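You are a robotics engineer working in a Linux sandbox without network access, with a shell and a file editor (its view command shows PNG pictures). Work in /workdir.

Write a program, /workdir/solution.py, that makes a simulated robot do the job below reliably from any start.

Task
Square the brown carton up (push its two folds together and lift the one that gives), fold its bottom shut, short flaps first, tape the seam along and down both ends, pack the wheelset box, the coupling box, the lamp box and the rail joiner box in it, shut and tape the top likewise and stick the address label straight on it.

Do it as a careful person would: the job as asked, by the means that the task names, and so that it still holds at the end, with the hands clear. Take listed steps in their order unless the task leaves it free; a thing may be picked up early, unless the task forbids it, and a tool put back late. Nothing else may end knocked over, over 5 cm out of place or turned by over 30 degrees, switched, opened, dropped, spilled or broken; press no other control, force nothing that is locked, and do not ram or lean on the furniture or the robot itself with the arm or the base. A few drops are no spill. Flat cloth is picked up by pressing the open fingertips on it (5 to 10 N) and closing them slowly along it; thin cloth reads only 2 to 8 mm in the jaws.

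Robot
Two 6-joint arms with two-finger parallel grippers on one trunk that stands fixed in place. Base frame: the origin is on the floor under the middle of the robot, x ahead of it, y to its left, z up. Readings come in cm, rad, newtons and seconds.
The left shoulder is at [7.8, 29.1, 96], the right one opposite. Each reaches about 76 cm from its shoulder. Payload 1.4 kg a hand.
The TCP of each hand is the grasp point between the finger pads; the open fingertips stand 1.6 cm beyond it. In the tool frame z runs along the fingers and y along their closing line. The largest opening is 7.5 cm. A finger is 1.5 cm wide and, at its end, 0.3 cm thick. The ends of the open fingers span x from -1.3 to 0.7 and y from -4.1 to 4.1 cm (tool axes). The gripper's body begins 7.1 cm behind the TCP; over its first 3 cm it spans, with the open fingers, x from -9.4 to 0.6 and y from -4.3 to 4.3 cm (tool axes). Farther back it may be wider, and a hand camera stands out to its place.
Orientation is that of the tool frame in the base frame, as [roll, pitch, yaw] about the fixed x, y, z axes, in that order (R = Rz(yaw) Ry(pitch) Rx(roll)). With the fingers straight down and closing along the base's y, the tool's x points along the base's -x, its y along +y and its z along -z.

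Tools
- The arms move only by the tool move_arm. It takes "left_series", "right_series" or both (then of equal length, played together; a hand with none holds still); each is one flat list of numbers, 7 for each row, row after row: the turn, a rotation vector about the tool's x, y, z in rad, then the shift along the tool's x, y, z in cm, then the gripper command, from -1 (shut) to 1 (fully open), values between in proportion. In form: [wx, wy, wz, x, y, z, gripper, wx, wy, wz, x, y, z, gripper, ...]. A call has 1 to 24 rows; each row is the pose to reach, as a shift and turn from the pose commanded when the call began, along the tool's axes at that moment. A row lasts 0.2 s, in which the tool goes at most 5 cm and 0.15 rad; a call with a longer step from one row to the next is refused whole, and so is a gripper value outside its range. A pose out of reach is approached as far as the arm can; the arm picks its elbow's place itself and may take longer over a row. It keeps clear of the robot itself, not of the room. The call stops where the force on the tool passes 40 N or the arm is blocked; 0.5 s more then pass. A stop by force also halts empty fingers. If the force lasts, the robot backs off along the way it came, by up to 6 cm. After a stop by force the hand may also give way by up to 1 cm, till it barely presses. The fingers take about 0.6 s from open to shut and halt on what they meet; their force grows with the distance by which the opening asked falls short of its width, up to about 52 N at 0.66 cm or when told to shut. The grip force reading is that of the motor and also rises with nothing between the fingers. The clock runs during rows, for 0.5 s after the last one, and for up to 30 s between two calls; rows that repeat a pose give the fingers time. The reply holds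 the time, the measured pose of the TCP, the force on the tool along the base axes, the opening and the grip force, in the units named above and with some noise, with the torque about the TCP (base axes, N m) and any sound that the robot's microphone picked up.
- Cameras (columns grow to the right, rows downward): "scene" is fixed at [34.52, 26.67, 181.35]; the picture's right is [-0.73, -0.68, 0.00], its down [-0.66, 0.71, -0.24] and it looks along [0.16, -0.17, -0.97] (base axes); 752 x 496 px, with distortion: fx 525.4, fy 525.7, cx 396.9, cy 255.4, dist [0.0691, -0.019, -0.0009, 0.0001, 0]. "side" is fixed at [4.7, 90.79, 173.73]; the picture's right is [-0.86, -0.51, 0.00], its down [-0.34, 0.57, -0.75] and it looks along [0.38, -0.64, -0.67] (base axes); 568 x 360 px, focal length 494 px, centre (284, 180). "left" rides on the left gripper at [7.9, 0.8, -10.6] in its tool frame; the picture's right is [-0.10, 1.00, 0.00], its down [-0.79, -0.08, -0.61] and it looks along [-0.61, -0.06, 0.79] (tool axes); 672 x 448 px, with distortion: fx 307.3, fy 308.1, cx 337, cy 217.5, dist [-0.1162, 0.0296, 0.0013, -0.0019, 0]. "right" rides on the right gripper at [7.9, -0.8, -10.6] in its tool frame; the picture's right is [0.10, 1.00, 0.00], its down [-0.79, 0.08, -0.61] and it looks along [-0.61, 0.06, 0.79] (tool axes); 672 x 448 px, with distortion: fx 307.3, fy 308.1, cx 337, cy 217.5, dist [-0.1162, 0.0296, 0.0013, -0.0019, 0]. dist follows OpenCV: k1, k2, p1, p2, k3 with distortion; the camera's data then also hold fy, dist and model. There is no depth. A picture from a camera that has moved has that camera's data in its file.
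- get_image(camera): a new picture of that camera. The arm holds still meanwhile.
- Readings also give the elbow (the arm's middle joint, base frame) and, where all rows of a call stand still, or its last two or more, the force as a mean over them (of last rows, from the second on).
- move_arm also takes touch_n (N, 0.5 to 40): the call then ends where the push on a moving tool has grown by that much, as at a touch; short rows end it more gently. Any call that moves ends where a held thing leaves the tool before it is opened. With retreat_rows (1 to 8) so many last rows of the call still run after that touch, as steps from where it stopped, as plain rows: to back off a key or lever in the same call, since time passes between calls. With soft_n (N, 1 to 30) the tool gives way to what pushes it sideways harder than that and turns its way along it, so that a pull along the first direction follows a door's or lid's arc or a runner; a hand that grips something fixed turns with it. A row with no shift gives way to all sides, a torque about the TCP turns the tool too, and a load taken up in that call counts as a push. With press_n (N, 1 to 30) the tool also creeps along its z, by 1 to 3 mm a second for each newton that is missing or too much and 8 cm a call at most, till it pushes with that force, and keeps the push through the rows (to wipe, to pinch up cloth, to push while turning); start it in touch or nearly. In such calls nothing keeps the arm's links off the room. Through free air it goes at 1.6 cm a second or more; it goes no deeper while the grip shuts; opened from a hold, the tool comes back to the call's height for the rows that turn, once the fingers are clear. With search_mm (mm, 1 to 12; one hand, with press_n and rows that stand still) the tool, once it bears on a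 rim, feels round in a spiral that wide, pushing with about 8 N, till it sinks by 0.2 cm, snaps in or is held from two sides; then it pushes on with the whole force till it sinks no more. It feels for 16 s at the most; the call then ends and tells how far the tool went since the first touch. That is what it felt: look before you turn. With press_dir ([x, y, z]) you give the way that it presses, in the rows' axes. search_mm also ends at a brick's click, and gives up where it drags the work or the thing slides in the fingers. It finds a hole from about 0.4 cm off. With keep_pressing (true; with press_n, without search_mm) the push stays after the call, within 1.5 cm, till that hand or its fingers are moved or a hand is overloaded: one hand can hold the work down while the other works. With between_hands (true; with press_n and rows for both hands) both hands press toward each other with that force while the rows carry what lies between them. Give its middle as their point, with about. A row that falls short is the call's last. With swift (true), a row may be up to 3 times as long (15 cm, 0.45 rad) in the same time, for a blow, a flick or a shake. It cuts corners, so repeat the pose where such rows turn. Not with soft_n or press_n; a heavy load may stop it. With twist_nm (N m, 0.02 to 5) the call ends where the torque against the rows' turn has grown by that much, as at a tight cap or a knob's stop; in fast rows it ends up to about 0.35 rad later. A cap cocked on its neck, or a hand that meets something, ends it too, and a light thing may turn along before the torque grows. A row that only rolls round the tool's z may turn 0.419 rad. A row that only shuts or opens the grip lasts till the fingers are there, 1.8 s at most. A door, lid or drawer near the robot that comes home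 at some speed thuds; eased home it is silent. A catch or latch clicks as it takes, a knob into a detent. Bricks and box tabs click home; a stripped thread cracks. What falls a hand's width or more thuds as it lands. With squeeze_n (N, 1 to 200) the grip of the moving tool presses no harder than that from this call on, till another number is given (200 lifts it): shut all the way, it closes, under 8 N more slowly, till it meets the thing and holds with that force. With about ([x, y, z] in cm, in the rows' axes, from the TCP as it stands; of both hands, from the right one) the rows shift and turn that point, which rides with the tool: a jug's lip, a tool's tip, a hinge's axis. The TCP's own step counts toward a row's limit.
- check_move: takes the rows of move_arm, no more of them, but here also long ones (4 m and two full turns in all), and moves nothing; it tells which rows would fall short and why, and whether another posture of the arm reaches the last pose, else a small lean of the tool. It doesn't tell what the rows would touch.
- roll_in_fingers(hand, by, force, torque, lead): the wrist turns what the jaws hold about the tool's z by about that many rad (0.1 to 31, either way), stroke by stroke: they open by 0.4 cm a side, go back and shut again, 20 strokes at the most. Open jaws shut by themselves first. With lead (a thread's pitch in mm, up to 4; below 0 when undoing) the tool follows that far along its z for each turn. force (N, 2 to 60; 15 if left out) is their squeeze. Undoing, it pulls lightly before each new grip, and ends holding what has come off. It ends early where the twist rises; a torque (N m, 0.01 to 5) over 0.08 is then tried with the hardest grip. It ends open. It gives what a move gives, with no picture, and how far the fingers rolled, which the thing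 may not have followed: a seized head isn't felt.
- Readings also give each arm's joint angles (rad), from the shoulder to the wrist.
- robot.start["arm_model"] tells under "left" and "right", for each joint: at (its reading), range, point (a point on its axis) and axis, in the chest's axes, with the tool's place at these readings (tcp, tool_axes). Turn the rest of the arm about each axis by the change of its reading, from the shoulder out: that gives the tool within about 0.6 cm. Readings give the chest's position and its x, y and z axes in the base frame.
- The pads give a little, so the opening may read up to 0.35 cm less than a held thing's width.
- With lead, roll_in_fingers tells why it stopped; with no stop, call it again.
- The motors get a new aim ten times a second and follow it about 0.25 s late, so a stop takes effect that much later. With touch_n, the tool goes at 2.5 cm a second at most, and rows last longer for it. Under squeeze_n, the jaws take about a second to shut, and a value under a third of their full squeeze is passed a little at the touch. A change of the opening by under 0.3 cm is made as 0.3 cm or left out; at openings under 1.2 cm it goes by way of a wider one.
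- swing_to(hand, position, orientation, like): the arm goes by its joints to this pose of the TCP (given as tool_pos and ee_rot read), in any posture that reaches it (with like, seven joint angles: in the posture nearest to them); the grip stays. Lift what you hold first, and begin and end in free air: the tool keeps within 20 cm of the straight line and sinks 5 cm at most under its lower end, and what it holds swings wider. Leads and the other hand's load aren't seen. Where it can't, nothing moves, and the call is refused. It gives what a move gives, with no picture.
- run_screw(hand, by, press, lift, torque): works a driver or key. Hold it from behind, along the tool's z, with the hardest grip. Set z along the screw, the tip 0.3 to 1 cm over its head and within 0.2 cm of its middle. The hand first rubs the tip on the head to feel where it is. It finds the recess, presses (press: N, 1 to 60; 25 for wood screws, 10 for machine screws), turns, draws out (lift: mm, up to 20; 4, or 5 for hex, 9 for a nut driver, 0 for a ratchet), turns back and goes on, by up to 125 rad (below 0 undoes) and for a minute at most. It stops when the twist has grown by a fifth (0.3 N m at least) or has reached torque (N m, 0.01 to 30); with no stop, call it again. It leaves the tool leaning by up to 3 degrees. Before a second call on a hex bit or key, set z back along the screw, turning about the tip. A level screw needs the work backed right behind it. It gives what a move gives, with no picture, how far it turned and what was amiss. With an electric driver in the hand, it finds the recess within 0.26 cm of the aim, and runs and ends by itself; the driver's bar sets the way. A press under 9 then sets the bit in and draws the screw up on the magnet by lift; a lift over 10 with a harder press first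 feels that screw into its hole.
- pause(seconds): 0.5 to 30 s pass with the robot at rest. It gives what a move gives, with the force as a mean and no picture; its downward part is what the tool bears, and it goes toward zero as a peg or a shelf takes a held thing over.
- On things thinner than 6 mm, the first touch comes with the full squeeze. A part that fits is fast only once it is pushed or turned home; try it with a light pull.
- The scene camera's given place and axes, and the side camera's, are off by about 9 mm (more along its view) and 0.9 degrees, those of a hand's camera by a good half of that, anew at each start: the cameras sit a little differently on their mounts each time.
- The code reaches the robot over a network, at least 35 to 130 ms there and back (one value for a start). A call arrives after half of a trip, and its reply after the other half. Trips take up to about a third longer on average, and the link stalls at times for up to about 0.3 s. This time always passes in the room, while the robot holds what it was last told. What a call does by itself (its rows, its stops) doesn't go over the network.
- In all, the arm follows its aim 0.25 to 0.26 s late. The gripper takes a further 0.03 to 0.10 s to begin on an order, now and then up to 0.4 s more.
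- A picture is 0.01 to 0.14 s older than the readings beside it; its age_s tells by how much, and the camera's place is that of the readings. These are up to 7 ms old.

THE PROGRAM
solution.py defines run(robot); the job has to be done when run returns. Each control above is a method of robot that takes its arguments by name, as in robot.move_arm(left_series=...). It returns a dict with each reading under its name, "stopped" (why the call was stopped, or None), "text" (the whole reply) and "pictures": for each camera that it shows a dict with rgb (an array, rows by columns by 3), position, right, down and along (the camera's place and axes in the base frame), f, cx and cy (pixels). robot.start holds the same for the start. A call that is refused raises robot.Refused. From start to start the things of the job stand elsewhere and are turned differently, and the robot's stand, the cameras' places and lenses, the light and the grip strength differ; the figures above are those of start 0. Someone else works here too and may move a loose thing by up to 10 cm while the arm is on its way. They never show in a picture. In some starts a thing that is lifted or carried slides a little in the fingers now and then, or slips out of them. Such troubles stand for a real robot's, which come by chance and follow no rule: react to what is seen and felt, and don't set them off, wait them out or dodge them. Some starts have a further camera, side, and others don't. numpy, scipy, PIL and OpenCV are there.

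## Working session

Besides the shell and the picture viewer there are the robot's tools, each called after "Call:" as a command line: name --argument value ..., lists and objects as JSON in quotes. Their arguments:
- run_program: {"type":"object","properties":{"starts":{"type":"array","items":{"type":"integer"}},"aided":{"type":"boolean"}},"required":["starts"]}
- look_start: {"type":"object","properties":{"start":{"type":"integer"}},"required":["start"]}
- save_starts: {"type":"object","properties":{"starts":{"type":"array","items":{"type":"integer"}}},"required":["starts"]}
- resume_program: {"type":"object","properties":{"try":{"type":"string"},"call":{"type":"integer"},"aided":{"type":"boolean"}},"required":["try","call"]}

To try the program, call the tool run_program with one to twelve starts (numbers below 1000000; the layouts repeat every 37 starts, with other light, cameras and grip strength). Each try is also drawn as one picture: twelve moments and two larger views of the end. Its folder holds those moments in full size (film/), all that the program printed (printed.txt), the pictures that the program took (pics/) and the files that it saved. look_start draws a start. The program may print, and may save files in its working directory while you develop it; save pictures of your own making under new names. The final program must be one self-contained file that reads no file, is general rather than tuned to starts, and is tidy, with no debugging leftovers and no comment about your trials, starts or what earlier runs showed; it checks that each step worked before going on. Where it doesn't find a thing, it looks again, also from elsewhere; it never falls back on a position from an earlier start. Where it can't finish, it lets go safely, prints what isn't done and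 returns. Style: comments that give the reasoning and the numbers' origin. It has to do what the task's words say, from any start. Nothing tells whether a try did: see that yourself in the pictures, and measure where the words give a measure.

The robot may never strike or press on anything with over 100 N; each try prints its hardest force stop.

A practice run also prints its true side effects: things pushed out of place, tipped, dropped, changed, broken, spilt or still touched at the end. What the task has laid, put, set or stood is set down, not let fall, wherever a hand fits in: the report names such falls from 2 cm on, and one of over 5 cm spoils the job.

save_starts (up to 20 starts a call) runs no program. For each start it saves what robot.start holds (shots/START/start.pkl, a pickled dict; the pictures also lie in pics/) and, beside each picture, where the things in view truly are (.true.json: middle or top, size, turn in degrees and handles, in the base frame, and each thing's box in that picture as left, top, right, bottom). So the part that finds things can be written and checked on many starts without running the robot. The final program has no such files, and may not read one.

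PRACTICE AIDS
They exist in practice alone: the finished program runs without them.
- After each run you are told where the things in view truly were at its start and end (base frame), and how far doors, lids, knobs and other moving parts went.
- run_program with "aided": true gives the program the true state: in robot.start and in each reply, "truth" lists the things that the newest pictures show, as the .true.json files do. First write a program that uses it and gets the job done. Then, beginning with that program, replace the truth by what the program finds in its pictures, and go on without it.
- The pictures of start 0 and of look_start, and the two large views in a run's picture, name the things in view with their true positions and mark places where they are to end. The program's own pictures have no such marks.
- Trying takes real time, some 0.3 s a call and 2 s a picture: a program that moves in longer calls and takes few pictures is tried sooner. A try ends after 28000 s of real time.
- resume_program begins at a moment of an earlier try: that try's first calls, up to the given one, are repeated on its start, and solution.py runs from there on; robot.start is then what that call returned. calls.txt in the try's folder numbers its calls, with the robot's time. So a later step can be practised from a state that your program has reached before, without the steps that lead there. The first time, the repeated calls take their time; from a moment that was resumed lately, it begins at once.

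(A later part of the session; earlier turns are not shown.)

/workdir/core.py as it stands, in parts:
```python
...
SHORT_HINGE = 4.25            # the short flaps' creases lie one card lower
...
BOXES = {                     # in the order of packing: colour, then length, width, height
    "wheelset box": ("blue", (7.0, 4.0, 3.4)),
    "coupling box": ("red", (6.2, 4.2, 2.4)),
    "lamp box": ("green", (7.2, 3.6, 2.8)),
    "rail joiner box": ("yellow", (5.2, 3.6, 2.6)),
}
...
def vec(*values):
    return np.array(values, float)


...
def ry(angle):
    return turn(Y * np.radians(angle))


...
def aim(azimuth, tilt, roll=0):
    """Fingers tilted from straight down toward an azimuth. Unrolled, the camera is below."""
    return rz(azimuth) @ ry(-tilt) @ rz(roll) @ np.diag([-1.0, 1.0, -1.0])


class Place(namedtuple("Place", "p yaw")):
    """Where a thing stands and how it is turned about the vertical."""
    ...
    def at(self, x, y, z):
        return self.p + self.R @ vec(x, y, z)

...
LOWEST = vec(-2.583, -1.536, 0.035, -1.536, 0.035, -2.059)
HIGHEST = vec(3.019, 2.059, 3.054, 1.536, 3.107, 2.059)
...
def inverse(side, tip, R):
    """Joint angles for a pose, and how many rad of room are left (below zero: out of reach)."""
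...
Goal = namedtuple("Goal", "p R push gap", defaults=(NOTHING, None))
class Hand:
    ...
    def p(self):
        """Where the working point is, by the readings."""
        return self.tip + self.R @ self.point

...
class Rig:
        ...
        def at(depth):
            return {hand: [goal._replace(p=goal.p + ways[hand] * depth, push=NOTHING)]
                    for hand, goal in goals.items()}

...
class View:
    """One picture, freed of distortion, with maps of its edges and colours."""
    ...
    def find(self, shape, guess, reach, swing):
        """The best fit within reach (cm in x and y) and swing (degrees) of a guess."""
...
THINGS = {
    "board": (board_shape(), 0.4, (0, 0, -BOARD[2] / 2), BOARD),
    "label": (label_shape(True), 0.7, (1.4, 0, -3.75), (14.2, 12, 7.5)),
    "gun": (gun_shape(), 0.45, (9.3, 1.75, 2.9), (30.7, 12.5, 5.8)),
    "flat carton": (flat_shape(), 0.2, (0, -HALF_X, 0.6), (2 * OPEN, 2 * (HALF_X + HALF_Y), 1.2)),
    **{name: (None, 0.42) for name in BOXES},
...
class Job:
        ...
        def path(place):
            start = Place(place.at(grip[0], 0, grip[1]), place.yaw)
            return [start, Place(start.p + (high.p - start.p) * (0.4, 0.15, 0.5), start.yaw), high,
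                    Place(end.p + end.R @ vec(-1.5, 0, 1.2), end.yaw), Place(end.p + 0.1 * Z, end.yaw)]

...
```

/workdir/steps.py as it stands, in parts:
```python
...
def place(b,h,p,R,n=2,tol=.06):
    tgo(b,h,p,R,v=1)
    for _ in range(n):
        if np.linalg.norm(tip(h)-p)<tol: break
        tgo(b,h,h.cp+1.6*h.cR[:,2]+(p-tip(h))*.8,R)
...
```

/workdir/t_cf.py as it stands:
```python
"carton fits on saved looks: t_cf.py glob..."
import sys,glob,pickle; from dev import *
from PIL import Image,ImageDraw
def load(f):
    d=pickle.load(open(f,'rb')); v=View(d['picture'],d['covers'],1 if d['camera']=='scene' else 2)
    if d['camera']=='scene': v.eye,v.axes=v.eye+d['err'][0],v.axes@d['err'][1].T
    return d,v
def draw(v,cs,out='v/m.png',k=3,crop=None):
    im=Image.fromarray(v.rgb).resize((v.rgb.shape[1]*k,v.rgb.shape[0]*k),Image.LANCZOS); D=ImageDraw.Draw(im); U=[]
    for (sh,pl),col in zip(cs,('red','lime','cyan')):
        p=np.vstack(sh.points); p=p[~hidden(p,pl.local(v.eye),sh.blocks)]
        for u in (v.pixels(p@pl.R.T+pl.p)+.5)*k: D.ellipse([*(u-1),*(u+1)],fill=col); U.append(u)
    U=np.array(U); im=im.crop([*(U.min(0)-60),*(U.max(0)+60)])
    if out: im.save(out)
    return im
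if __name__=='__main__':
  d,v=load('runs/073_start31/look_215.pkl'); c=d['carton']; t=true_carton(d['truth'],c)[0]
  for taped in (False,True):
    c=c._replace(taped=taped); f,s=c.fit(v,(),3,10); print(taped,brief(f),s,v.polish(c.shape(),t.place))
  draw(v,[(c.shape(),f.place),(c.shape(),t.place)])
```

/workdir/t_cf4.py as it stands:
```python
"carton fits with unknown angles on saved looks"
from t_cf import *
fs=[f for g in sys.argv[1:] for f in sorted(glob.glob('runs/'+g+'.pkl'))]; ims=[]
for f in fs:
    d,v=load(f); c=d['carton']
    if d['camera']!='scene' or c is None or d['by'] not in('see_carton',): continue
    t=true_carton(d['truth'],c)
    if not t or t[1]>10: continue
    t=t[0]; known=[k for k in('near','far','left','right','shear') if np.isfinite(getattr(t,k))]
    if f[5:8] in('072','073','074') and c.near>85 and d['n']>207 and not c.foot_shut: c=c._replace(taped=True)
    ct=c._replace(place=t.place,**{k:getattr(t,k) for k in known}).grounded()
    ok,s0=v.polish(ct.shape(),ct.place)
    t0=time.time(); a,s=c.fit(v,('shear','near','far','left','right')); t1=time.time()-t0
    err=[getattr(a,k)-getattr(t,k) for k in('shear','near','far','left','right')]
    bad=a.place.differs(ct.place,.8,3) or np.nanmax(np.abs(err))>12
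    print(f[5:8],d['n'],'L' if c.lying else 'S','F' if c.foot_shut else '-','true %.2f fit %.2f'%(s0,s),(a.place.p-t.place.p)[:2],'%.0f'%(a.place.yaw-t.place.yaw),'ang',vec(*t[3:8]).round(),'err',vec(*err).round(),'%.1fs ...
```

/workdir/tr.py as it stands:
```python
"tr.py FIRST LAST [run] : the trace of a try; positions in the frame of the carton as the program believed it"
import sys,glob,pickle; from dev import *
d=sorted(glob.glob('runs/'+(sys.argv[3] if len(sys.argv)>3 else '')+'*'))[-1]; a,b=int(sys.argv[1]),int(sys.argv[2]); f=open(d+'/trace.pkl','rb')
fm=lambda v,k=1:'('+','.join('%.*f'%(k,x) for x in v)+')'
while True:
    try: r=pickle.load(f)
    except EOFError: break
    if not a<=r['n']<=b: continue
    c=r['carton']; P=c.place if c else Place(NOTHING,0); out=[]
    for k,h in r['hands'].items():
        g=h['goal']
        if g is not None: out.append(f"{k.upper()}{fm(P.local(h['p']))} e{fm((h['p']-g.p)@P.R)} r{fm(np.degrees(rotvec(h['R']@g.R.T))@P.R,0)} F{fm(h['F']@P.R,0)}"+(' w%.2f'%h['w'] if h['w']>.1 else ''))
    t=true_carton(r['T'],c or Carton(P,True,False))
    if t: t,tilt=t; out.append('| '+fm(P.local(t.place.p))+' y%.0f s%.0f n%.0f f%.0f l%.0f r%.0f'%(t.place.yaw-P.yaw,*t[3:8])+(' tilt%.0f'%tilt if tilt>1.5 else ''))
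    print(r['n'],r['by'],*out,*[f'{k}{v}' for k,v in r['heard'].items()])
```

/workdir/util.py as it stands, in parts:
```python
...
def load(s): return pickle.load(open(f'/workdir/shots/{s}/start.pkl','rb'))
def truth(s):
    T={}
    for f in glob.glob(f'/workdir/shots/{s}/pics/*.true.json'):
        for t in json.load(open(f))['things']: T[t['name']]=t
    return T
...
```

View /workdir/runs/076_start31/film.png

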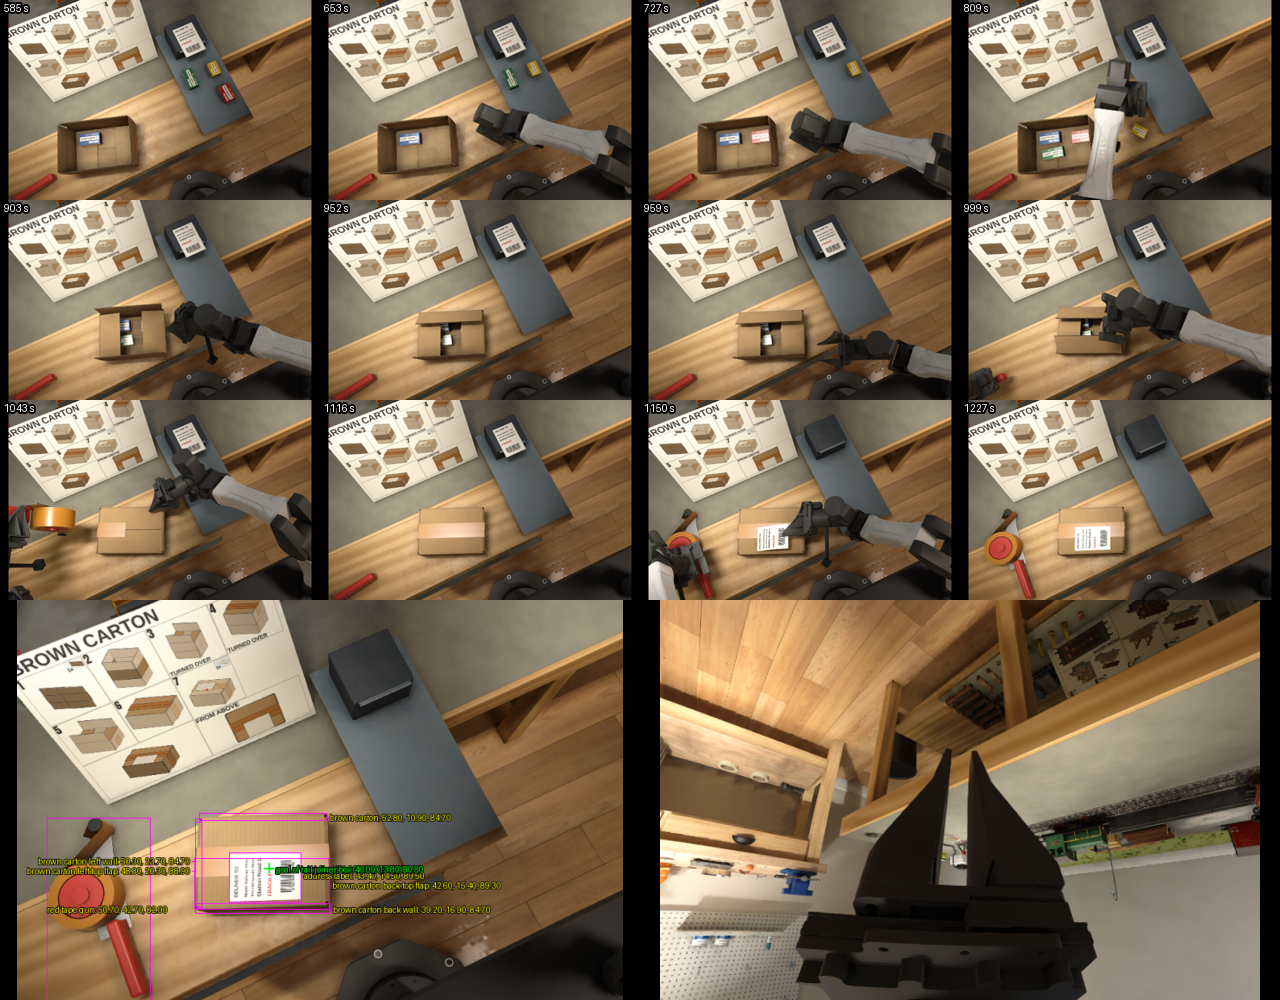

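```bash
cd /workdir; python3 tr.py 452 585 076 | grep -v travel | cut -c1-170
```

```text
452 roll_flap:1674 R(7.4,-8.2,10.0) e(-0.0,-0.2,0.2) r(0,-0,-0) F(-2,-0,0) w4.48 | (0.2,0.0,-0.1) y0 s-0 n1 f-0 l116 r104
453 grip_card:1561 R(7.5,-8.2,9.9) e(0.0,-0.2,0.1) r(0,-0,0) F(-1,-1,0) w0.27 | (0.1,0.2,-0.1) y-1 s-0 n1 f-2 l115 r105
454 roll:1650 R(7.4,-8.2,9.6) e(-0.0,-0.2,-0.2) r(-0,-0,0) F(0,-1,10) w0.27 | (0.1,0.2,-0.0) y-1 s-0 n1 f-2 l115 r105
455 roll:1650 R(6.1,-8.2,9.6) e(0.1,-0.2,0.0) r(0,0,0) F(1,1,9) w0.27 | (0.1,0.2,-0.0) y-1 s-0 n1 f13 l115 r105
456 roll:1650 R(4.8,-8.1,9.2) e(0.1,-0.1,0.2) r(0,0,0) F(-1,0,11) w0.27 | (0.1,0.2,-0.1) y-1 s-0 n1 f30 l115 r105
457 roll_flap:1680 L(0.7,-1.2,15.1) e(0.2,0.0,0.0) r(0,-0,0) F(-2,-1,-1) | (0.1,0.2,-0.1) y-1 s-0 n1 f30 l83 r85
458 roll:1650 R(2.4,-8.1,6.0) e(0.1,-0.1,0.7) r(1,-1,0) F(-2,-0,10) w0.27 | (0.1,0.3,-0.1) y-1 s-0 n-0 f82 l89 r89
459 roll_flap:1683 R(4.0,-7.9,8.9) e(0.3,0.1,0.6) r(1,-1,0) F(1,1,-0) w0.27 | (0.2,0.4,-0.1) y-2 s-0 n-0 f44 l86 r87
460 roll_flap:1684 R(4.0,-8.2,8.3) e(0.2,-0.2,0.1) r(0,-0,0) F(0,0,-0) w2.45 | (0.2,0.4,-0.1) y-2 s-0 n-0 f40 l85 r86
461 roll_flap:1685 R(3.8,-14.1,8.1) e(0.1,-0.1,-0.1) r(-0,0,-0) F(1,1,-1) w2.45 | (0.2,0.4,-0.1) y-2 s-0 n-0 f40 l85 r86
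467 roll_flap:1674 R(-7.5,-8.1,9.9) e(0.1,-0.1,0.1) r(0,0,0) F(0,-2,1) w4.46 | (-0.0,0.0,-0.1) y-1 s-0 n-0 f40 l85 r86
468 grip_card:1561 R(-7.5,-8.1,9.9) e(0.1,-0.1,0.1) r(0,0,0) F(0,0,-1) w0.27 | (0.4,-0.1,-0.1) y-1 s-0 n0 f40 l85 r86
469 roll:1650 R(-7.6,-8.2,9.6) e(-0.0,-0.2,-0.2) r(-0,0,0) F(1,2,6) w0.27 | (0.3,-0.0,-0.0) y-1 s-0 n1 f40 l85 r86
470 roll:1650 R(-6.0,-8.3,9.3) e(-0.1,-0.3,-0.3) r(-0,-1,1) F(-1,1,5) w0.27 | (0.6,-0.0,-0.0) y-1 s-0 n17 f40 l85 r86
471 roll:1650 R(-4.8,-8.2,8.7) e(-0.1,-0.2,-0.3) r(-0,-1,1) F(-2,-1,4) w0.27 | (0.8,0.1,-0.1) y-2 s-0 n33 f40 l86 r86
472 roll:1650 R(-2.7,-8.4,5.3) e(-0.4,-0.4,0.0) r(1,-2,2) F(-1,-1,6) w0.27 | (1.2,0.4,-0.1) y-2 s-0 n83 f40 l89 r89
473 roll_flap:1683 R(-3.7,-8.1,8.4) e(0.0,-0.1,0.1) r(0,-1,0) F(-1,1,0) w0.27 | (1.3,0.2,0.1) y-3 s-0 n47 f40 l87 r86
474 roll_flap:1684 R(-3.7,-8.1,8.4) e(0.0,-0.1,0.1) r(0,0,0) F(-1,-1,0) w2.45 | (1.2,0.2,-0.1) y-3 s-0 n40 f40 l86 r86
475 roll_flap:1685 R(-3.6,-14.1,8.1) e(0.1,-0.1,-0.1) r(-0,0,-0) F(0,0,-2) w2.45 | (1.2,0.2,-0.0) y-3 s-0 n40 f40 lnan r86
481 grasp_gun:1246 L(-19.5,35.2,-4.0) e(0.1,0.1,0.3) r(0,-0,0) F(-1,-0,1) w7.47 | (-0.0,0.1,-0.0) y-1 s-0 n40 f40 l86 rnan
482 grasp_gun:1247 L(-19.5,35.2,-4.1) e(0.1,0.1,0.2) r(0,-0,0) F(-2,-1,0) w2.19 | (-0.0,0.1,-0.0) y-1 s-0 n40 f40 l86 rnan
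483 take_gun:1292 L(-19.4,35.5,1.9) e(0.2,0.4,0.2) r(1,-0,0) F(-1,-1,-5) w2.19 | (-0.0,0.1,-0.0) y-1 s-0 n40 f40 l86 rnan
486 tack:1727 R(0.2,-4.7,5.1) e(0.2,-0.1,-0.2) r(-0,-0,0) F(-0,0,17) w3.55 | (0.0,0.1,-0.0) y-1 s-0 n90 f90 lnan r90
488 feel:490 L(0.4,3.1,7.6) e(0.4,0.6,0.4) r(1,-1,0) F(-1,-0,-3) w2.19 | (0.0,0.1,-0.0) y-1 s-0 n90 f90 lnan r90
489 feel:494 L(0.4,3.1,7.1) e(0.4,0.6,0.4) r(1,-1,0) F(0,0,-3) w2.19 | (0.0,0.1,-0.0) y-1 s-0 n90 f90 lnan r90
490 feel:494 L(0.3,3.1,6.6) e(0.3,0.6,0.4) r(1,-1,0) F(0,-0,-3) w2.19 | (0.0,0.1,-0.0) y-1 s-0 n90 f90 lnan r90
491 feel:494 L(0.4,3.2,6.1) e(0.4,0.7,0.3) r(1,-1,0) F(1,1,-4) w2.19 | (0.0,0.1,-0.0) y-1 s-0 n90 f90 lnan r90
492 feel:494 L(0.6,3.2,5.7) e(0.6,0.7,0.5) r(1,-1,0) F(-1,0,-2) w2.19 | (0.0,0.1,-0.0) y-1 s-0 n90 f90 lnan r90
493 feel:494 L(0.8,3.1,5.8) e(0.8,0.6,1.0) r(1,-2,0) F(1,1,-1) w2.19 | (0.0,0.1,-0.0) y-1 s-0 n90 f90 lnan r90
494 feel:497 L(0.5,3.1,5.4) e(0.5,0.6,0.1) r(1,-1,1) F(0,1,6) w2.19 | (0.0,0.1,-0.0) y-1 s-0 n90 f90 lnan r90 rip1
495 tack:1732 L(0.1,9.8,5.4) e(0.1,0.2,0.0) r(0,-0,1) F(-1,-2,4) w2.19 | (0.0,0.1,-0.0) y-0 s-0 n90 f90 lnan r90 rip2
496 down_left_end:1741 L(0.2,14.5,3.7) e(0.2,0.6,0.2) r(1,-1,0) F(0,0,-3) w2.19 | (0.0,0.1,-0.0) y-1 s-0 n90 f90 lnan r90
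497 feel:490 L(0.1,13.4,3.5) e(0.1,0.5,0.0) r(1,-0,0) F(1,1,-5) w2.19 | (0.0,0.1,-0.0) y-1 s-0 n90 f90 lnan r90
498 feel:494 L(0.1,13.0,3.5) e(0.1,0.5,0.1) r(1,-0,0) F(1,3,-6) w2.19 | (0.0,0.1,-0.0) y-1 s-0 n90 f90 lnan r90
499 feel:494 L(0.1,12.6,3.5) e(0.1,0.5,0.0) r(1,-0,0) F(1,2,-4) w2.19 | (0.0,0.1,-0.0) y-1 s-0 n90 f90 lnan r90
500 feel:494 L(0.1,12.2,3.4) e(0.1,0.5,-0.0) r(1,-0,0) F(1,2,-4) w2.19 | (0.0,0.1,-0.0) y-1 s-0 n90 f90 lnan r90
501 feel:494 L(0.3,12.0,3.5) e(0.3,0.7,0.0) r(1,-1,1) F(1,3,-4) w2.19 | (0.0,0.1,-0.0) y-1 s-0 n90 f90 lnan r90
502 feel:494 L(0.4,12.0,3.4) e(0.4,1.1,-0.0) r(2,-1,1) F(2,3,-4) w2.19 | (0.0,0.1,-0.0) y-1 s-0 n90 f90 lnan r90
503 feel:497 L(0.0,11.6,3.5) e(0.0,0.0,0.0) r(1,-0,-0) F(1,5,-3) w2.19 | (0.0,0.1,-0.0) y-1 s-0 n90 f90 lnan r90 rip1
504 down_left_end:1743 L(-0.0,11.6,-0.9) e(-0.0,0.1,-0.1) r(1,-0,-1) F(1,5,-6) w2.19 | (0.0,0.1,-0.0) y-1 s-0 n90 f90 lnan r90 rip2 snap1
505 down_left_end:1747 L(0.2,12.2,-0.6) e(0.2,0.4,0.2) r(1,-1,-0) F(2,6,-6) w2.19 | (0.0,0.1,-0.0) y-1 s-0 n90 f90 lnan r90 rip1 snap1
506 down_left_end:1748 L(0.4,20.3,9.6) e(0.4,0.7,0.2) r(1,-1,0) F(-0,-1,-4) w2.19 | (0.0,0.1,-0.0) y-1 s-0 n90 f90 lnan r90
507 tack:1733 R(0.2,-7.7,9.4) e(0.2,-0.1,0.0) r(0,0,-0) F(-0,-0,-0) w3.55 | (0.0,0.1,-0.1) y-1 s-0 n90 f90 l90 r90
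511 feel:490 R(5.2,-6.2,6.5) e(0.2,-0.2,0.1) r(-0,-0,-1) F(-1,-1,1) | (0.1,0.0,-0.1) y-0 s-0 n90 f90 l90 r90
512 feel:494 R(5.1,-6.1,6.1) e(0.1,-0.1,0.1) r(0,-0,-1) F(-1,-1,1) | (0.1,0.0,-0.1) y-0 s-0 n90 f90 l90 r90
513 feel:494 R(5.2,-6.0,6.1) e(0.2,0.0,0.4) r(1,-0,0) F(-0,-1,3) | (0.1,0.0,-0.1) y-0 s-0 n90 f90 l90 r90
514 feel:497 R(5.0,-6.2,5.5) e(0.0,-0.2,-0.5) r(-1,1,-0) F(-0,-2,16) | (0.1,0.0,-0.1) y-0 s-0 n90 f90 l90 r90
516 lay_strip:1766 L(0.5,-14.3,0.4) e(0.5,0.3,0.4) r(0,-1,0) F(0,1,-3) w2.19 | (0.1,0.0,-0.1) y-0 s-0 n90 f90 l90 r90
517 feel:490 L(0.7,-13.1,0.4) e(0.7,0.2,0.4) r(0,-1,0) F(1,-0,-4) w2.19 | (0.1,0.0,-0.1) y-0 s-0 n90 f90 l90 r90
518 feel:494 L(0.6,-12.5,0.5) e(0.6,0.2,0.5) r(0,-1,0) F(1,-1,-4) w2.19 | (0.1,0.0,-0.1) y-0 s-0 n90 f90 l90 r90
519 feel:494 L(0.7,-12.3,0.5) e(0.7,-0.2,0.5) r(-0,-1,-0) F(-0,-1,-2) w2.19 | (0.1,0.0,-0.1) y-0 s-0 n90 f90 l90 r90
520 feel:497 L(0.5,-11.7,0.3) e(0.5,0.6,0.3) r(0,-1,1) F(-0,-6,-3) w2.19 | (0.1,0.0,-0.1) y-0 s-0 n90 f90 l90 r90 rip1
521 lay_strip:1768 L(0.2,-11.7,4.1) e(0.2,0.6,-0.1) r(1,0,1) F(-0,-5,-7) w2.19 | (0.1,0.0,-0.1) y-0 s-0 n90 f90 l90 r90 rip1
522 lay_strip:1770 L(0.3,-7.9,6.7) e(0.3,2.1,0.4) r(3,-1,2) F(-1,-0,-4) w2.19 | (0.1,0.0,-0.1) y-0 s-0 n90 f90 l90 r90 rip1
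524 lay_strip:1771 L(-0.1,2.7,5.5) e(-0.1,0.7,-0.5) r(1,1,1) F(-1,-2,2) w2.19 | (0.1,0.0,-0.1) y-0 s-0 n90 f90 l90 r90 rip5
525 lay_strip:1774 L(0.1,10.1,5.4) e(0.1,0.5,-0.1) r(1,-0,1) F(-0,-1,4) w2.19 | (0.1,0.0,-0.1) y-0 s-0 n90 f90 l90 r90 rip2
526 down_left_end:1741 L(0.2,14.4,3.8) e(0.2,0.5,0.2) r(1,-1,0) F(-1,0,-3) w2.19 | (0.1,0.0,-0.1) y-0 s-0 n90 f90 l90 r90
527 feel:490 L(0.0,13.4,3.7) e(0.0,0.5,0.1) r(1,-0,0) F(1,1,-5) w2.19 | (0.1,0.0,-0.1) y-0 s-0 n90 f90 l90 r90
528 feel:494 L(0.1,12.9,3.7) e(0.1,0.4,0.0) r(1,-0,0) F(2,2,-5) w2.19 | (0.1,0.0,-0.1) y-0 s-0 n90 f90 l90 r90
529 feel:494 L(0.1,12.7,3.8) e(0.1,0.6,0.1) r(1,-0,0) F(0,2,-5) w2.19 | (0.1,0.0,-0.1) y-0 s-0 n90 f90 l90 r90
530 feel:494 L(0.1,12.2,3.8) e(0.1,0.5,0.1) r(1,-0,0) F(1,3,-5) w2.19 | (0.1,0.0,-0.1) y-0 s-0 n90 f90 l90 r90
531 feel:494 L(0.3,11.9,3.7) e(0.3,0.6,0.1) r(1,-1,0) F(1,2,-5) w2.19 | (0.1,0.0,-0.1) y-0 s-0 n90 f90 l90 r90
532 feel:494 L(0.4,11.9,3.6) e(0.4,1.0,-0.0) r(2,-1,1) F(3,4,-5) w2.19 | (0.1,0.0,-0.1) y-0 s-0 n90 f90 l90 r90
533 feel:497 L(-0.2,11.3,3.7) e(-0.2,-0.1,0.1) r(0,0,-1) F(-2,4,-4) w2.19 | (-0.1,-0.1,-0.1) y1 s-0 n90 f90 l90 r90 rip1
534 down_left_end:1743 L(-0.2,11.4,-0.5) e(-0.2,-0.1,0.0) r(0,0,-1) F(-1,5,-3) w2.19 | (-0.1,-0.2,-0.1) y1 s-0 n90 f90 l90 r90 rip2 snap1
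535 down_left_end:1747 L(0.1,11.9,-0.4) e(0.1,0.2,0.2) r(0,-0,-0) F(-0,4,-5) w2.19 | (-0.1,-0.2,-0.1) y1 s-0 n90 f90 l90 r90 snap1
536 down_left_end:1748 L(0.3,20.2,10.1) e(0.3,0.8,0.6) r(1,-1,0) F(2,2,-3) w2.19 | (-0.1,-0.2,-0.1) y1 s-0 n90 f90 l90 r90
537 lay_strip:1776 R(5.1,-6.1,9.8) e(0.1,-0.1,-0.1) r(0,0,0) F(-0,0,-0) | (-0.2,-0.2,-0.1) y1 s-0 n90 f90 l90 r90
539 lay_gun_down:1300 L(-19.6,35.4,-3.4) e(0.2,0.5,0.4) r(1,-1,0) F(0,1,-3) w2.19 | (-0.2,-0.2,-0.1) y1 s-0 n90 f90 l90 r90
540 lay_gun_down:1302 L(-19.7,35.1,-4.0) e(0.1,0.2,0.2) r(0,-0,0) F(1,0,2) w2.19 | (-0.2,-0.2,-0.1) y1 s-0 n90 f90 l90 r90
541 let_gun_go:1254 L(-19.6,35.1,-4.0) e(0.1,0.1,0.3) r(0,-0,0) F(-0,0,-0) w7.49 | (-0.2,-0.2,-0.1) y1 s-0 n90 f90 l90 r90
542 let_gun_go:1255 L(-19.7,35.0,1.7) e(0.0,0.1,0.0) r(-0,-0,0) F(-1,-0,-2) w7.49 | (-0.2,-0.2,-0.1) y1 s-0 n90 f90 l90 r90
549 grasp_gun:1246 L(-16.8,32.4,-3.6) e(-0.1,0.2,0.1) r(0,-0,0) F(-0,1,-0) w7.49 | (0.1,0.1,-0.0) y-0 s-0 n90 f90 l90 rnan
550 grasp_gun:1247 L(-16.8,32.4,-3.7) e(-0.1,0.2,0.1) r(0,-0,0) F(1,0,2) w2.19 | (0.1,0.1,-0.0) y-0 s-0 n90 f90 l90 rnan
551 slide_gun:1267 L(-14.4,23.4,-3.7) e(0.0,0.3,0.0) r(0,-0,0) F(2,3,2) w2.19 | (0.1,0.1,-0.0) y-0 s-0 n90 f90 l90 rnan
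552 let_gun_go:1254 L(-14.3,23.3,-3.7) e(0.1,0.1,0.1) r(0,-0,0) F(-1,-0,-0) w7.45 | (0.1,0.1,-0.0) y-0 s-0 n90 f90 l90 rnan
553 let_gun_go:1255 L(-14.4,23.4,2.0) e(0.0,0.2,-0.2) r(0,0,1) F(1,0,-1) w7.45 | (0.1,0.1,-0.0) y-0 s-0 n90 f90 l90 rnan
557 stick_label:1928 R(28.3,-22.4,4.3) e(0.1,-0.2,0.1) r(0,0,-0) F(-1,-0,2) w3.00 | (0.1,0.1,-0.1) y0 s-0 n90 fnan l90 rnan
558 stick_label:1929 R(28.5,-22.2,5.1) e(0.3,-0.1,1.0) r(1,-2,-0) F(-2,-2,2) | (0.1,0.1,-0.1) y0 s-0 n90 fnan l90 rnan
559 stick_label:1930 R(24.6,-23.8,11.1) e(0.0,-0.1,-0.1) r(0,-0,0) F(-1,-1,-2) | (0.1,0.1,-0.1) y0 s-0 n90 fnan l90 rnan
562 stick_label:1937 R(-2.7,-4.2,6.1) e(0.2,-0.1,0.3) r(1,-0,-0) F(-1,-2,2) | (0.1,0.2,-0.1) y-0 s-0 n90 f90 l90 r90
564 feel:490 L(-2.9,4.2,6.2) e(0.0,0.2,0.1) r(1,-0,0) F(-0,0,1) | (0.1,0.2,-0.1) y-0 s-0 n90 f90 l90 r90
565 feel:494 L(-2.9,4.2,5.8) e(-0.0,0.2,0.1) r(1,-0,0) F(1,0,1) | (0.1,0.2,-0.1) y-0 s-0 n90 f90 l90 r90
566 feel:494 L(-2.8,4.2,5.4) e(0.1,0.2,0.2) r(1,-0,0) F(0,0,0) | (0.1,0.2,-0.1) y-0 s-0 n90 f90 l90 r90
567 feel:494 L(-2.8,4.3,5.1) e(0.1,0.3,0.2) r(1,-0,0) F(-1,-1,6) | (0.1,0.2,-0.1) y-0 s-0 n90 f90 l90 r90
568 feel:494 L(-2.8,4.2,5.0) e(0.1,0.2,0.5) r(1,-0,0) F(-1,0,12) | (0.1,0.2,-0.1) y0 s-0 n90 f90 l90 r90
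569 feel:497 L(-2.9,4.3,4.9) e(0.0,0.3,-0.0) r(0,0,0) F(-2,-1,13) | (0.1,0.2,-0.1) y0 s-0 n90 f90 l90 r90
570 stick_label:1946 R(-2.6,-4.1,6.5) e(0.3,0.0,0.7) r(1,-1,-0) F(-0,1,2) w1.01 | (0.1,0.2,-0.1) y0 s-0 n90 f90 l90 r90
571 stick_label:1948 R(-2.7,-13.2,8.9) e(0.2,-0.1,0.1) r(0,0,-0) F(-0,2,-2) w1.03 | (0.1,0.2,-0.1) y0 s-0 n90 f90 l90 r90
572 stick_label:1949 L(-2.8,4.3,6.8) e(0.1,0.3,-0.1) r(0,-0,0) F(2,-0,-0) | (0.1,0.2,-0.1) y0 s-0 n90 f90 l90 r90
575 stick_label:1952 L(-5.3,4.6,6.3) e(0.1,0.2,-0.1) r(0,-0,0) F(0,-0,-0) | (0.1,0.2,-0.1) y0 s-0 n90 f90 l90 r90
577 stick_label:1952 L(-5.3,2.4,6.3) e(0.1,0.2,-0.1) r(0,0,0) F(0,-0,-1) | (0.1,0.2,-0.1) y0 s-0 n90 f90 l90 r90
579 stick_label:1952 L(-5.3,0.2,6.3) e(0.1,0.2,-0.1) r(0,0,0) F(-0,-1,0) | (0.1,0.2,-0.1) y0 s-0 n90 f90 l90 r90
581 stick_label:1952 L(-5.2,-2.0,6.2) e(0.2,0.2,-0.2) r(0,0,0) F(-0,-1,-1) | (0.1,0.2,-0.1) y0 s-0 n90 f90 l90 r90
583 stick_label:1952 L(-5.3,-4.2,6.2) e(0.1,0.2,-0.2) r(0,0,0) F(1,-0,-0) | (0.1,0.2,-0.1) y0 s-0 n90 f90 l90 r90
584 stick_label:1954 L(-5.2,-4.2,10.3) e(0.2,0.2,-0.1) r(0,-0,0) F(2,0,-0) | (0.1,0.2,-0.1) y0 s-0 n90 f90 l90 r90
```

```bash
cd /workdir; cat fake.py; ls runs/076_start31/film runs/076_start31/pics | head -60; cat crop.py
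```

```text
"""Dry run: ideal arms, truth for sight, no contacts. Finds reach and route troubles."""
import sys, time, core, util, traceback, warnings; warnings.simplefilter("ignore")
from core import *
np.set_printoptions(precision=1,suppress=True,linewidth=200)
class Fake:
    def __init__(s,st): s.start=st; s.r=dict(st); s.n=0; s.rows=0; s.worst=(9,)
    def pause(s,seconds): return s.r
    def move_arm(s,**kw):
        s.n+=1; r=s.r; r['text']='heard: rip, rip, rip, rip, rip, snap'; r['stopped']=None
        for h,side in(('left',1),('right',-1)):
            if h+'_series' not in kw: continue
            rows=np.reshape(kw[h+'_series'],(-1,7)); p0=vec(*r[h+'_tool_pos']); R0=Rotation.from_euler('xyz',r[h+'_ee_rot']).as_matrix(); s.rows+=len(rows)
            assert length(np.diff(rows[:,3:6],axis=0,prepend=0)).max()<5
            for w in rows:
                p,R=p0+R0@w[3:6],R0@turn(w[:3]); q,m=inverse(side,p+1.6*R[:,2],R)
                k=np.minimum(q-LOWEST,HIGHEST-q)
                s.worst=min(s.worst,(round(float(m),2),h[0],'D' if k.min()>m+1e-6 else 'J%d'%(k.argmin()+1),[f.name for f in traceback.extract_stack() if f.name not in('send','move','go','move_arm','<module>','shift')][-1]))
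            r[h+'_tool_pos']=p; r[h+'_ee_rot']=Rotation.from_matrix(R).as_euler('xyz'); r[h+'_gripper_width']=3.75*(w[6]+1)
        return r
class Dry(Job):
    def look(s,camera='scene'): return View(s.robot.start['pictures']['scene'])
    def calibrate(s):
        for poses in SHOWING: s.rig.travel({hand: Goal(vec(x, y, 93), aim(azimuth, 68, 90 * hand.side), gap=0) for hand, (x, y, azimuth) in zip(s.rig.hands, poses)})
    def spot(s,view,name,guesses,reach,swing):
        if name in s.places: return True
        shape=s.shape(name); s.note(name,max((view.find(shape,g,reach,swing) for g in guesses),key=lambda f:f[1])[0]); return True
    def search(s,name): s.rest()
    def reach_for(s,name,goals_of,camera): s.rig.travel(goals_of(s.places[name])); s.what=name; return s.places[name]
    def see_carton(s,*a): s.rest()
    def approach(s,goals_of): s.rig.travel(goals_of(s.carton.place)); s.what='flap'; return s.carton.place
def feel(s,goals,**k): s.move({h:[g] for h,g in goals.items()}); return 0
Rig.feel=feel; g0=Rig.grip; c0=Rig.choose
def grip(s,hand,gap,**k):
    g0(s,hand,gap,**k)
    if gap==0: hand.width=BOXES[job.what][1][1] if job.what in BOXES else 2.2 if job.what=='gun' else .27
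def choose(s,hand,styles,goals_of,without=()):
    st=c0(s,hand,styles,goals_of,without); e=s.ease(hand,goals_of(st),without)
    if e<.5: notes.append('%s:%s ease %.1f'%(traceback.extract_stack()[-2].name,hand.name[0],e))
    return st
Carton.mended=lambda s,v:s; Rig.grip=grip; Rig.choose=choose
core.Hand.command_for=lambda s,goal:(goal.p-goal.R@s.point,goal.R)
for n in map(int,sys.argv[1:]):
    r=Fake(util.load(n)); job=Dry(r); t0=time.time(); notes=[]
    for k,(name,step) in enumerate(job.steps()):
        r.worst=(9,)
        try: step()
        except Snag as e: notes.append(f'FAIL {name}: {e} {[f.name+str(f.lineno) for f in traceback.extract_tb(e.__traceback__)[1:4]]}'); break
        if r.worst[0]<.03: notes.append(f'[{k}]{r.worst}')
    print(n,'calls',r.n,'rows',r.rows,'%.0fs'%(time.time()-t0),*notes,flush=True)
runs/076_start31/film:
00_585s.png
01_653s.png
02_727s.png
03_809s.png
04_903s.png
05_952s.png
06_959s.png
07_999s.png
08_1043s.png
09_1116s.png
10_1150s.png
11_1227s.png

runs/076_start31/pics:
510_scene.json
510_scene.png
525_scene.json
525_scene.png
527_scene.json
527_scene.png
538_scene.json
538_scene.png
541_left.json
541_left.png
546_scene.json
546_scene.png
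569_scene.json
569_scene.png
571_scene.json
571_scene.png
607_scene.json
607_scene.png
610_left.json
610_left.png
618_scene.json
618_scene.png
623_scene.json
623_scene.png
import sys,glob; from PIL import Image
# crop.py scale name:x0,y0,x1,y1 ... (names: suffix of a picture in the newest run)
d=sorted(glob.glob('/workdir/runs/*'))[-1]; s=float(sys.argv[1]); ims=[]
for a in sys.argv[2:]:
    n,b=a.split(':'); f=n if '/' in n else sorted(glob.glob(f'{d}/pics/*{n}*.png'))[-1]; b=[int(x) for x in b.split(',')]
    im=Image.open(f).convert('RGB').crop(b); ims.append(im.resize((int(im.width*s),int(im.height*s)),Image.LANCZOS))
m=Image.new('RGB',(sum(i.width for i in ims),max(i.height for i in ims))); x=0
for i in ims: m.paste(i,(x,0)); x+=i.width
m.save('/workdir/v/m.png')
```

```bash
cd /workdir; export OMP_NUM_THREADS=1 OPENBLAS_NUM_THREADS=1; (python3 fake.py $(seq 0 2 36) > dry0.txt 2>&1 &); timeout 570 python3 fake.py $(seq 1 2 35) > dry1.txt 2>&1; cat dry0.txt dry1.txt | sort -n | cut -c1-330
```

```text
0 calls 342 rows 3594 25s roll_flap:l ease 0.4 roll_flap:l ease 0.4 [5](-0.07, 'l', 'J4', 'roll_flap') hand_over:l ease 0.4 carry:l ease 0.4
1 calls 341 rows 3588 32s
2 calls 335 rows 3463 25s carry:l ease 0.4
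3 calls 42 rows 453 7s raise_wall:r ease 0.1 [2](-0.04, 'l', 'D', 'raise_wall') easiest:r ease -2.8 easiest:r ease -1.5 FAIL stand the carton bottom up: the right hand can't reach [34. 27. 86.] ['stand_up1536', 'approach30', 'travel506']
4 calls 341 rows 3568 21s roll_flap:l ease 0.4 roll_flap:l ease 0.4 [5](-0.07, 'l', 'J4', 'roll_flap') carry:l ease 0.4
5 calls 343 rows 3597 24s
6 calls 336 rows 3463 20s carry:l ease 0.4
7 calls 343 rows 3560 19s roll_flap:l ease 0.4 roll_flap:l ease 0.4 [5](-0.07, 'l', 'J4', 'roll_flap') carry:l ease 0.4
8 calls 335 rows 3448 17s roll_flap:l ease 0.4 roll_flap:l ease 0.4 [5](-0.07, 'l', 'J4', 'roll_flap') carry:l ease 0.4
9 calls 319 rows 3313 29s easiest:r ease -0.0 easiest:r ease -0.0 [9](-0.02, 'r', 'D', 'travel') easiest:r ease 0.1 easiest:r ease 0.1 carry:l ease 0.4 carry:r ease -0.9 roll_flap:r ease -0.2 roll_flap:r ease -0.4 lay_strip:r ease -0.6 stick_label:r ease -11.6 FAIL stick the label on: the right hand can't reach [ 55. -18.  89.] 
10 calls 338 rows 3494 22s roll_flap:l ease 0.3 roll_flap:l ease 0.3 [5](-0.08, 'l', 'J4', 'roll_flap') hand_over:l ease -0.3 hand_over:l ease -0.6 carry:l ease 0.4
11 calls 341 rows 3557 20s carry:l ease 0.4
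12 calls 341 rows 3565 21s roll_flap:l ease 0.4 roll_flap:l ease 0.4 [5](-0.07, 'l', 'J4', 'roll_flap') carry:l ease 0.4
13 calls 341 rows 3556 25s [3](-0.03, 'r', 'D', 'travel') carry:l ease 0.4
14 calls 39 rows 419 6s easiest:l ease 0.1 easiest:r ease 0.4 FAIL stand the carton bottom up: the right hand can't reach [34. 21. 86.] ['stand_up1536', 'approach30', 'travel506']
15 calls 341 rows 3572 23s carry:l ease 0.4
16 calls 337 rows 3483 25s carry:l ease 0.4
17 calls 341 rows 3581 25s carry:l ease 0.4
18 calls 343 rows 3609 26s drag_flat:r ease -0.5 carry:l ease 0.4
19 calls 343 rows 3607 22s [3](-0.01, 'r', 'D', 'travel') roll_flap:l ease 0.4 roll_flap:l ease 0.4 [5](-0.07, 'l', 'J4', 'roll_flap') hand_over:l ease -0.2 hand_over:l ease -0.4 carry:l ease 0.4
20 calls 341 rows 3560 20s carry:l ease 0.4 slide_gun:l ease 0.4
21 calls 39 rows 418 6s [2](-0.01, 'l', 'D', 'travel') easiest:l ease -0.3 easiest:r ease -1.7 easiest:r ease -1.4 FAIL stand the carton bottom up: the right hand can't reach [34. 25. 86.] ['stand_up1536', 'approach30', 'travel506']
22 calls 342 rows 3565 26s roll_flap:l ease 0.4 roll_flap:l ease 0.4 [5](-0.06, 'l', 'J4', 'roll_flap') carry:l ease 0.4
23 calls 343 rows 3596 32s [3](0.01, 'r', 'D', 'travel') carry:l ease 0.4
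24 calls 343 rows 3598 28s carry:l ease 0.4
25 calls 343 rows 3572 26s roll_flap:l ease 0.4 roll_flap:l ease 0.4 [5](-0.07, 'l', 'J4', 'roll_flap') carry:l ease 0.4 slide_gun:l ease -1.2
26 calls 342 rows 3570 27s carry:l ease 0.4 slide_gun:l ease 0.0
27 calls 336 rows 3471 29s carry:l ease 0.4
28 calls 343 rows 3593 26s [3](-0.03, 'r', 'D', 'travel') roll_flap:l ease 0.4 roll_flap:l ease 0.4 [5](-0.07, 'l', 'J4', 'roll_flap') hand_over:l ease -0.4 hand_over:l ease -0.7 [11](0.02, 'l', 'D', 'travel') carry:l ease 0.4
29 calls 342 rows 3557 26s [5](-0.04, 'l', 'J4', 'roll_flap') carry:l ease 0.4
30 calls 342 rows 3586 28s carry:l ease 0.4
31 calls 337 rows 3492 30s carry:l ease 0.4
32 calls 342 rows 3577 27s
33 calls 337 rows 3486 34s carry:l ease 0.4
34 calls 337 rows 3487 24s carry:l ease 0.4
35 calls 341 rows 3573 30s
```

```bash
cd /workdir; cat dry0.txt | tail -1; cat > t_x.py <<'E'
import util
from dev import *
for n in range(37):
    T={t['name']:t for t in util.truth(n)} if hasattr(util,'truth') else None
    break
print([k for k in dir(util) if not k.startswith('_')])
def bar(place, style, back=0):
    lean, azimuth, x = style
    R = place.R @ ry(-lean) @ aim(azimuth - 90, 41, 180)
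    return Goal(place.at(x, -5.4, SHORT_HINGE - 0.4) + back * (0.8 * Z + 0.3 * place.R @ Y), R, gap=0)
for z in (91.85,84.8):
  for x,y in((45,14),(45,18.5),(46.5,14),(48,14),(48,18.5)):
    P=Place(vec(x,y,z),-22); print(x,y,z,end=': ')
    for st in ((8, 8, 0.5), (16, 4, 0.5), (24, 0, 1.5),(30,0,1.5)):
        out=[]
        for b in (0,5,12,14):
            g=bar(P,st,b); q,m=inverse(1,g.p,g.R); k=np.minimum(q-LOWEST,HIGHEST-q); out.append('%.0f%s'%(np.degrees(m),'abcdef'[k.argmin()]))
        print(' '.join(out),end=' | ')
    print()
E
python3 t_x.py
```

```text
36 calls 338 rows 3503 27s carry:l ease 0.4Traceback (most recent call last):
  File "/workdir/t_x.py", line 4, in <module>
    T={t['name']:t for t in util.truth(n)} if hasattr(util,'truth') else None
       ~^^^^^^^^
TypeError: string indices must be integers, not 'str'
```

```bash
cd /workdir; cat util.py | head -40; sed -i '3,6d' t_x.py; python3 t_x.py
```

```text
import numpy as np, cv2, json, glob, pickle
from PIL import Image
def load(s): return pickle.load(open(f'/workdir/shots/{s}/start.pkl','rb'))
def truth(s):
    T={}
    for f in glob.glob(f'/workdir/shots/{s}/pics/*.true.json'):
        for t in json.load(open(f))['things']: T[t['name']]=t
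    return T
def loadpic(path):
    p=json.load(open(path.replace('.png','.json')))
    p={k:(np.array(v) if isinstance(v,list) else v) for k,v in p.items()}
    p['rgb']=np.array(Image.open(path).convert('RGB'))
    return p
def project(p,X):
    X=np.asarray(X,float)
    d=X-p['position']
    z=d@p['along']; x=d@p['right']/z; y=d@p['down']/z
    k=p.get('dist')
    if k is not None:
        r2=x*x+y*y; g=1+k[0]*r2+k[1]*r2*r2+k[4]*r2**3
        x,y=x*g+2*k[2]*x*y+k[3]*(r2+2*x*x), y*g+k[2]*(r2+2*y*y)+2*k[3]*x*y
    return np.stack([p['f']*x+p['cx'],p.get('fy',p['f'])*y+p['cy']],-1)
def ray(p,uv):
    uv=np.asarray(uv,float)
    xd=(uv[...,0]-p['cx'])/p['f']; yd=(uv[...,1]-p['cy'])/p.get('fy',p['f'])
    x,y=xd,yd
    k=p.get('dist')
    if k is not None:
        for _ in range(20):
            r2=x*x+y*y; g=1+k[0]*r2+k[1]*r2*r2+k[4]*r2**3
            x,y=(xd-2*k[2]*x*y-k[3]*(r2+2*x*x))/g,(yd-k[2]*(r2+2*y*y)-2*k[3]*x*y)/g
    return x[...,None]*p['right']+y[...,None]*p['down']+p['along']
def onz(p,uv,z):
    r=ray(p,uv); return p['position']+r*((z-p['position'][2])/r[...,2])[...,None]
def top(p,z,x0=25,x1=90,y0=-45,y1=70,s=10,grid=True):
    xs=x1-np.arange(int((x1-x0)*s))/s; ys=y1-np.arange(int((y1-y0)*s))/s
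    X=np.stack(list(np.meshgrid(xs,ys,indexing='ij'))+[np.full((len(xs),len(ys)),z)],-1)
    uv=project(p,X).astype(np.float32)
    im=cv2.remap(p['rgb'],uv[...,0],uv[...,1],cv2.INTER_CUBIC)
    if grid:
45 14 91.85: 27d 16d -2d -8d | 33d 21d 4d -1d | 38d 27d 9d 4d | 41e 36d 19d 13d | 
45 18.5 91.85: 20d 9d -9d -15d | 26d 14d -3d -9d | 31d 19d 1d -5d | 39d 27d 10d 5d | 
46.5 14 91.85: 25d 13d -5d -12d | 31d 19d 1d -5d | 36d 25d 7d 1d | 41e 34d 17d 11d | 
48 14 91.85: 22d 11d -10d -20d | 28d 17d -2d -10d | 33d 22d 3d -4d | 41e 30d 13d 8d | 
48 18.5 91.85: 16d 4d -18d -30d | 22d 10d -10d -20d | 27d 15d -5d -14d | 36d 24d 5d -1d | 
45 14 84.8: 36f 30d 15d 10d | 41f 36d 20d 16d | 43e 41d 26d 21d | 41e 41e 34d 30d | 
45 18.5 84.8: 34d 24d 8d 4d | 40d 29d 13d 9d | 42e 34d 18d 13d | 40e 39e 26d 21d | 
46.5 14 84.8: 36f 28d 12d 8d | 42f 34d 18d 14d | 43e 39d 23d 19d | 41e 41e 33d 28d | 
48 14 84.8: 36d 25d 10d 5d | 42d 31d 16d 11d | 43e 35d 21d 16d | 41e 41e 29d 25d | 
48 18.5 84.8: 30d 19d 3d -2d | 35d 25d 9d 4d | 40d 30d 13d 8d | 40e 38d 22d 17d | 
```

```bash
cd /workdir; cat > t_lay.py <<'E'
import util
from dev import *
for n in range(37):
    T=util.truth(n); b=T['spares board']; B=Place(vec(*b['centre']),b['yaw_deg']+90 if 'yaw_deg' in b else b['turn']+90)
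    cs=np.array([B.at(x*21,y*9.5,0) for x in(-1,1) for y in(-1,1)]); k=cs[:,1].argmax()
    l=T['address label']; c=T['brown carton']; g=T.get('red tape gun'); tk=[k for k in b if 'turn' in k or 'yaw' in k][0]
    left=sorted(cs,key=lambda p:-p[1])[:2]; left.sort(key=lambda p:p[0])
    print(n,'board',vec(*b['centre'][:2]).round(),'%.0f'%B.yaw,'leftcorners',left[0][:2].round(),left[1][:2].round(),'label',vec(*l['centre'][:2]).round(),'%.0f'%(l[tk]+90),'flat',vec(*c['centre'][:2]).round(),'%.0f'%(c[tk]+90),'gun',g and vec(*g['handles'][0][:2]).round(),g and round(g[tk]),'boxx %.0f..%.0f'%(min(T[k]['centre'][0] for k in BOXES),max(T[k]['centre'][0] for k in BOXES)))
E
python3 - <<'E'
import sys; sys.path.insert(0,'/workdir'); import util
print(util.truth(3)['spares board'])
E
```

```text
{'name': 'spares board', 'centre': [60.8, -13.0, 80.7], 'size': [19.0, 42.0, 1.4], 'yaw': 75.0, 'tilt': 0, 'foot_top_z': [80.0, 81.4], 'box': [95, 205, 239, 351]}
```

```bash
cd /workdir; sed -i "s/b\['yaw_deg'\]+90 if 'yaw_deg' in b else b\['turn'\]+90/b['yaw']+90/" t_lay.py; python3 t_lay.py | sed 's/\. / /g; s/\.\]/]/g; s/  */ /g'
```

```text
0 board [ 62 -13] -2 leftcorners [41 -3] [83 -4] label [ 73 -13] -2 flat [48 28] 23 gun None None boxx 51..61
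1 board [ 51 -18] 0 leftcorners [30 -8] [72 -8] label [ 62 -18] 0 flat [43 20] 0 gun None None boxx 40..50
2 board [ 57 -18] -2 leftcorners [36 -7] [78 -9] label [ 68 -18] -2 flat [51 20] 1 gun None None boxx 46..56
3 board [ 61 -13] 165 leftcorners [43 2] [84 -9] label [ 50 -10] 165 flat [45 33] 11 gun None None boxx 60..73Traceback (most recent call last):
  File "/workdir/t_lay.py", line 4, in <module>
    T=util.truth(n); b=T['spares board']; B=Place(vec(*b['centre']),b['yaw']+90)
                       ~^^^^^^^^^^^^^^^^
KeyError: 'spares board'
```

```bash
cd /workdir; cat > t_lay.py <<'E'
import util,pickle
from dev import *
out={}
for n in range(37):
    st=util.load(n); v=View(st['pictures']['scene']); T=util.truth(n)
    B=v.find(THINGS['board'][0],Place(vec(57,-18,81.4),0),(12,16),35)[0]
    cs=np.array([B.at(x*21,y*9.5,0) for x in(-1,1) for y in(-1,1)])
    l=T.get('address label'); c=T['brown carton']; g,gs=v.find(THINGS['gun'][0],Place(vec(42,42,80),0),(10,18),35)
    left=sorted(cs,key=lambda p:-p[1])[:2]; left.sort(key=lambda p:p[0]); bx=[T[k]['centre'][0] for k in BOXES if k in T]
    print(n,'board',B.p[:2].round(),'%.0f'%B.yaw,'L',left[0][:2].round(),left[1][:2].round(),'label',l and vec(*l['centre'][:2]).round(),l and '%.0f'%(l['yaw']+90),'flat',vec(*c['centre'][:2]).round(),'%.0f'%(c['yaw']+90),'gun',g.p[:2].round(),round(g.yaw),'%.1f'%gs,'bx %.0f..%.0f'%(min(bx),max(bx)),'side' if 'side' in st['pictures'] else '')
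E
python3 t_lay.py | sed 's/\. / /g; s/\.\]/]/g; s/  */ /g; s/\[ /[/g'
```

```text
0 board [61 -14] -2 L [40 -4] [82 -6] label [73 -13] -2 flat [48 28] 23 gun [46 45] 0 0.8 bx 51..61 side
1 board [51 -15] 1 L [30 -6] [72 -6] label [62 -18] 0 flat [43 20] 0 gun [36 43] 1 0.9 bx 40..50 side
2 board [56 -17] -2 L [35 -7] [77 -8] label [68 -18] -2 flat [51 20] 1 gun [41 41] 7 0.9 bx 46..56 side
3 board [60 -10] -15 L [42 5] [83 -6] label [50 -10] 165 flat [45 33] 11 gun [42 55] -2 1.0 bx 60..73 side
4 board [62 -24] 0 L [41 -14] [83 -14] label [72 -22] 0 flat [50 17] 7 gun [47 37] -11 0.9 bx 50..60 side
5 board [51 -28] 0 L [30 -18] [72 -18] label [62 -28] 0 flat [43 7] -3 gun [37 35] 2 1.0 bx 40..50 side
6 board [57 -15] 0 L [36 -6] [78 -6] label [67 -18] 0 flat [48 18] -4 gun [43 42] 7 0.5 bx 45..55 side
7 board [61 -22] 0 L [40 -12] [82 -12] label [74 -23] 0 flat [52 21] -15 gun [45 42] -3 0.7 bx 52..62 side
8 board [60 -22] -0 L [40 -12] [82 -12] label [72 -22] 0 flat [50 18] -7 gun [47 44] -5 1.0 bx 50..60 sideTraceback (most recent call last):
  File "/workdir/t_lay.py", line 8, in <module>
    l=T.get('address label'); c=T['brown carton']; g,gs=v.find(THINGS['gun'][0],Place(vec(42,42,80),0),(10,18),35)
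                                ~^^^^^^^^^^^^^^^^
KeyError: 'brown carton'
```

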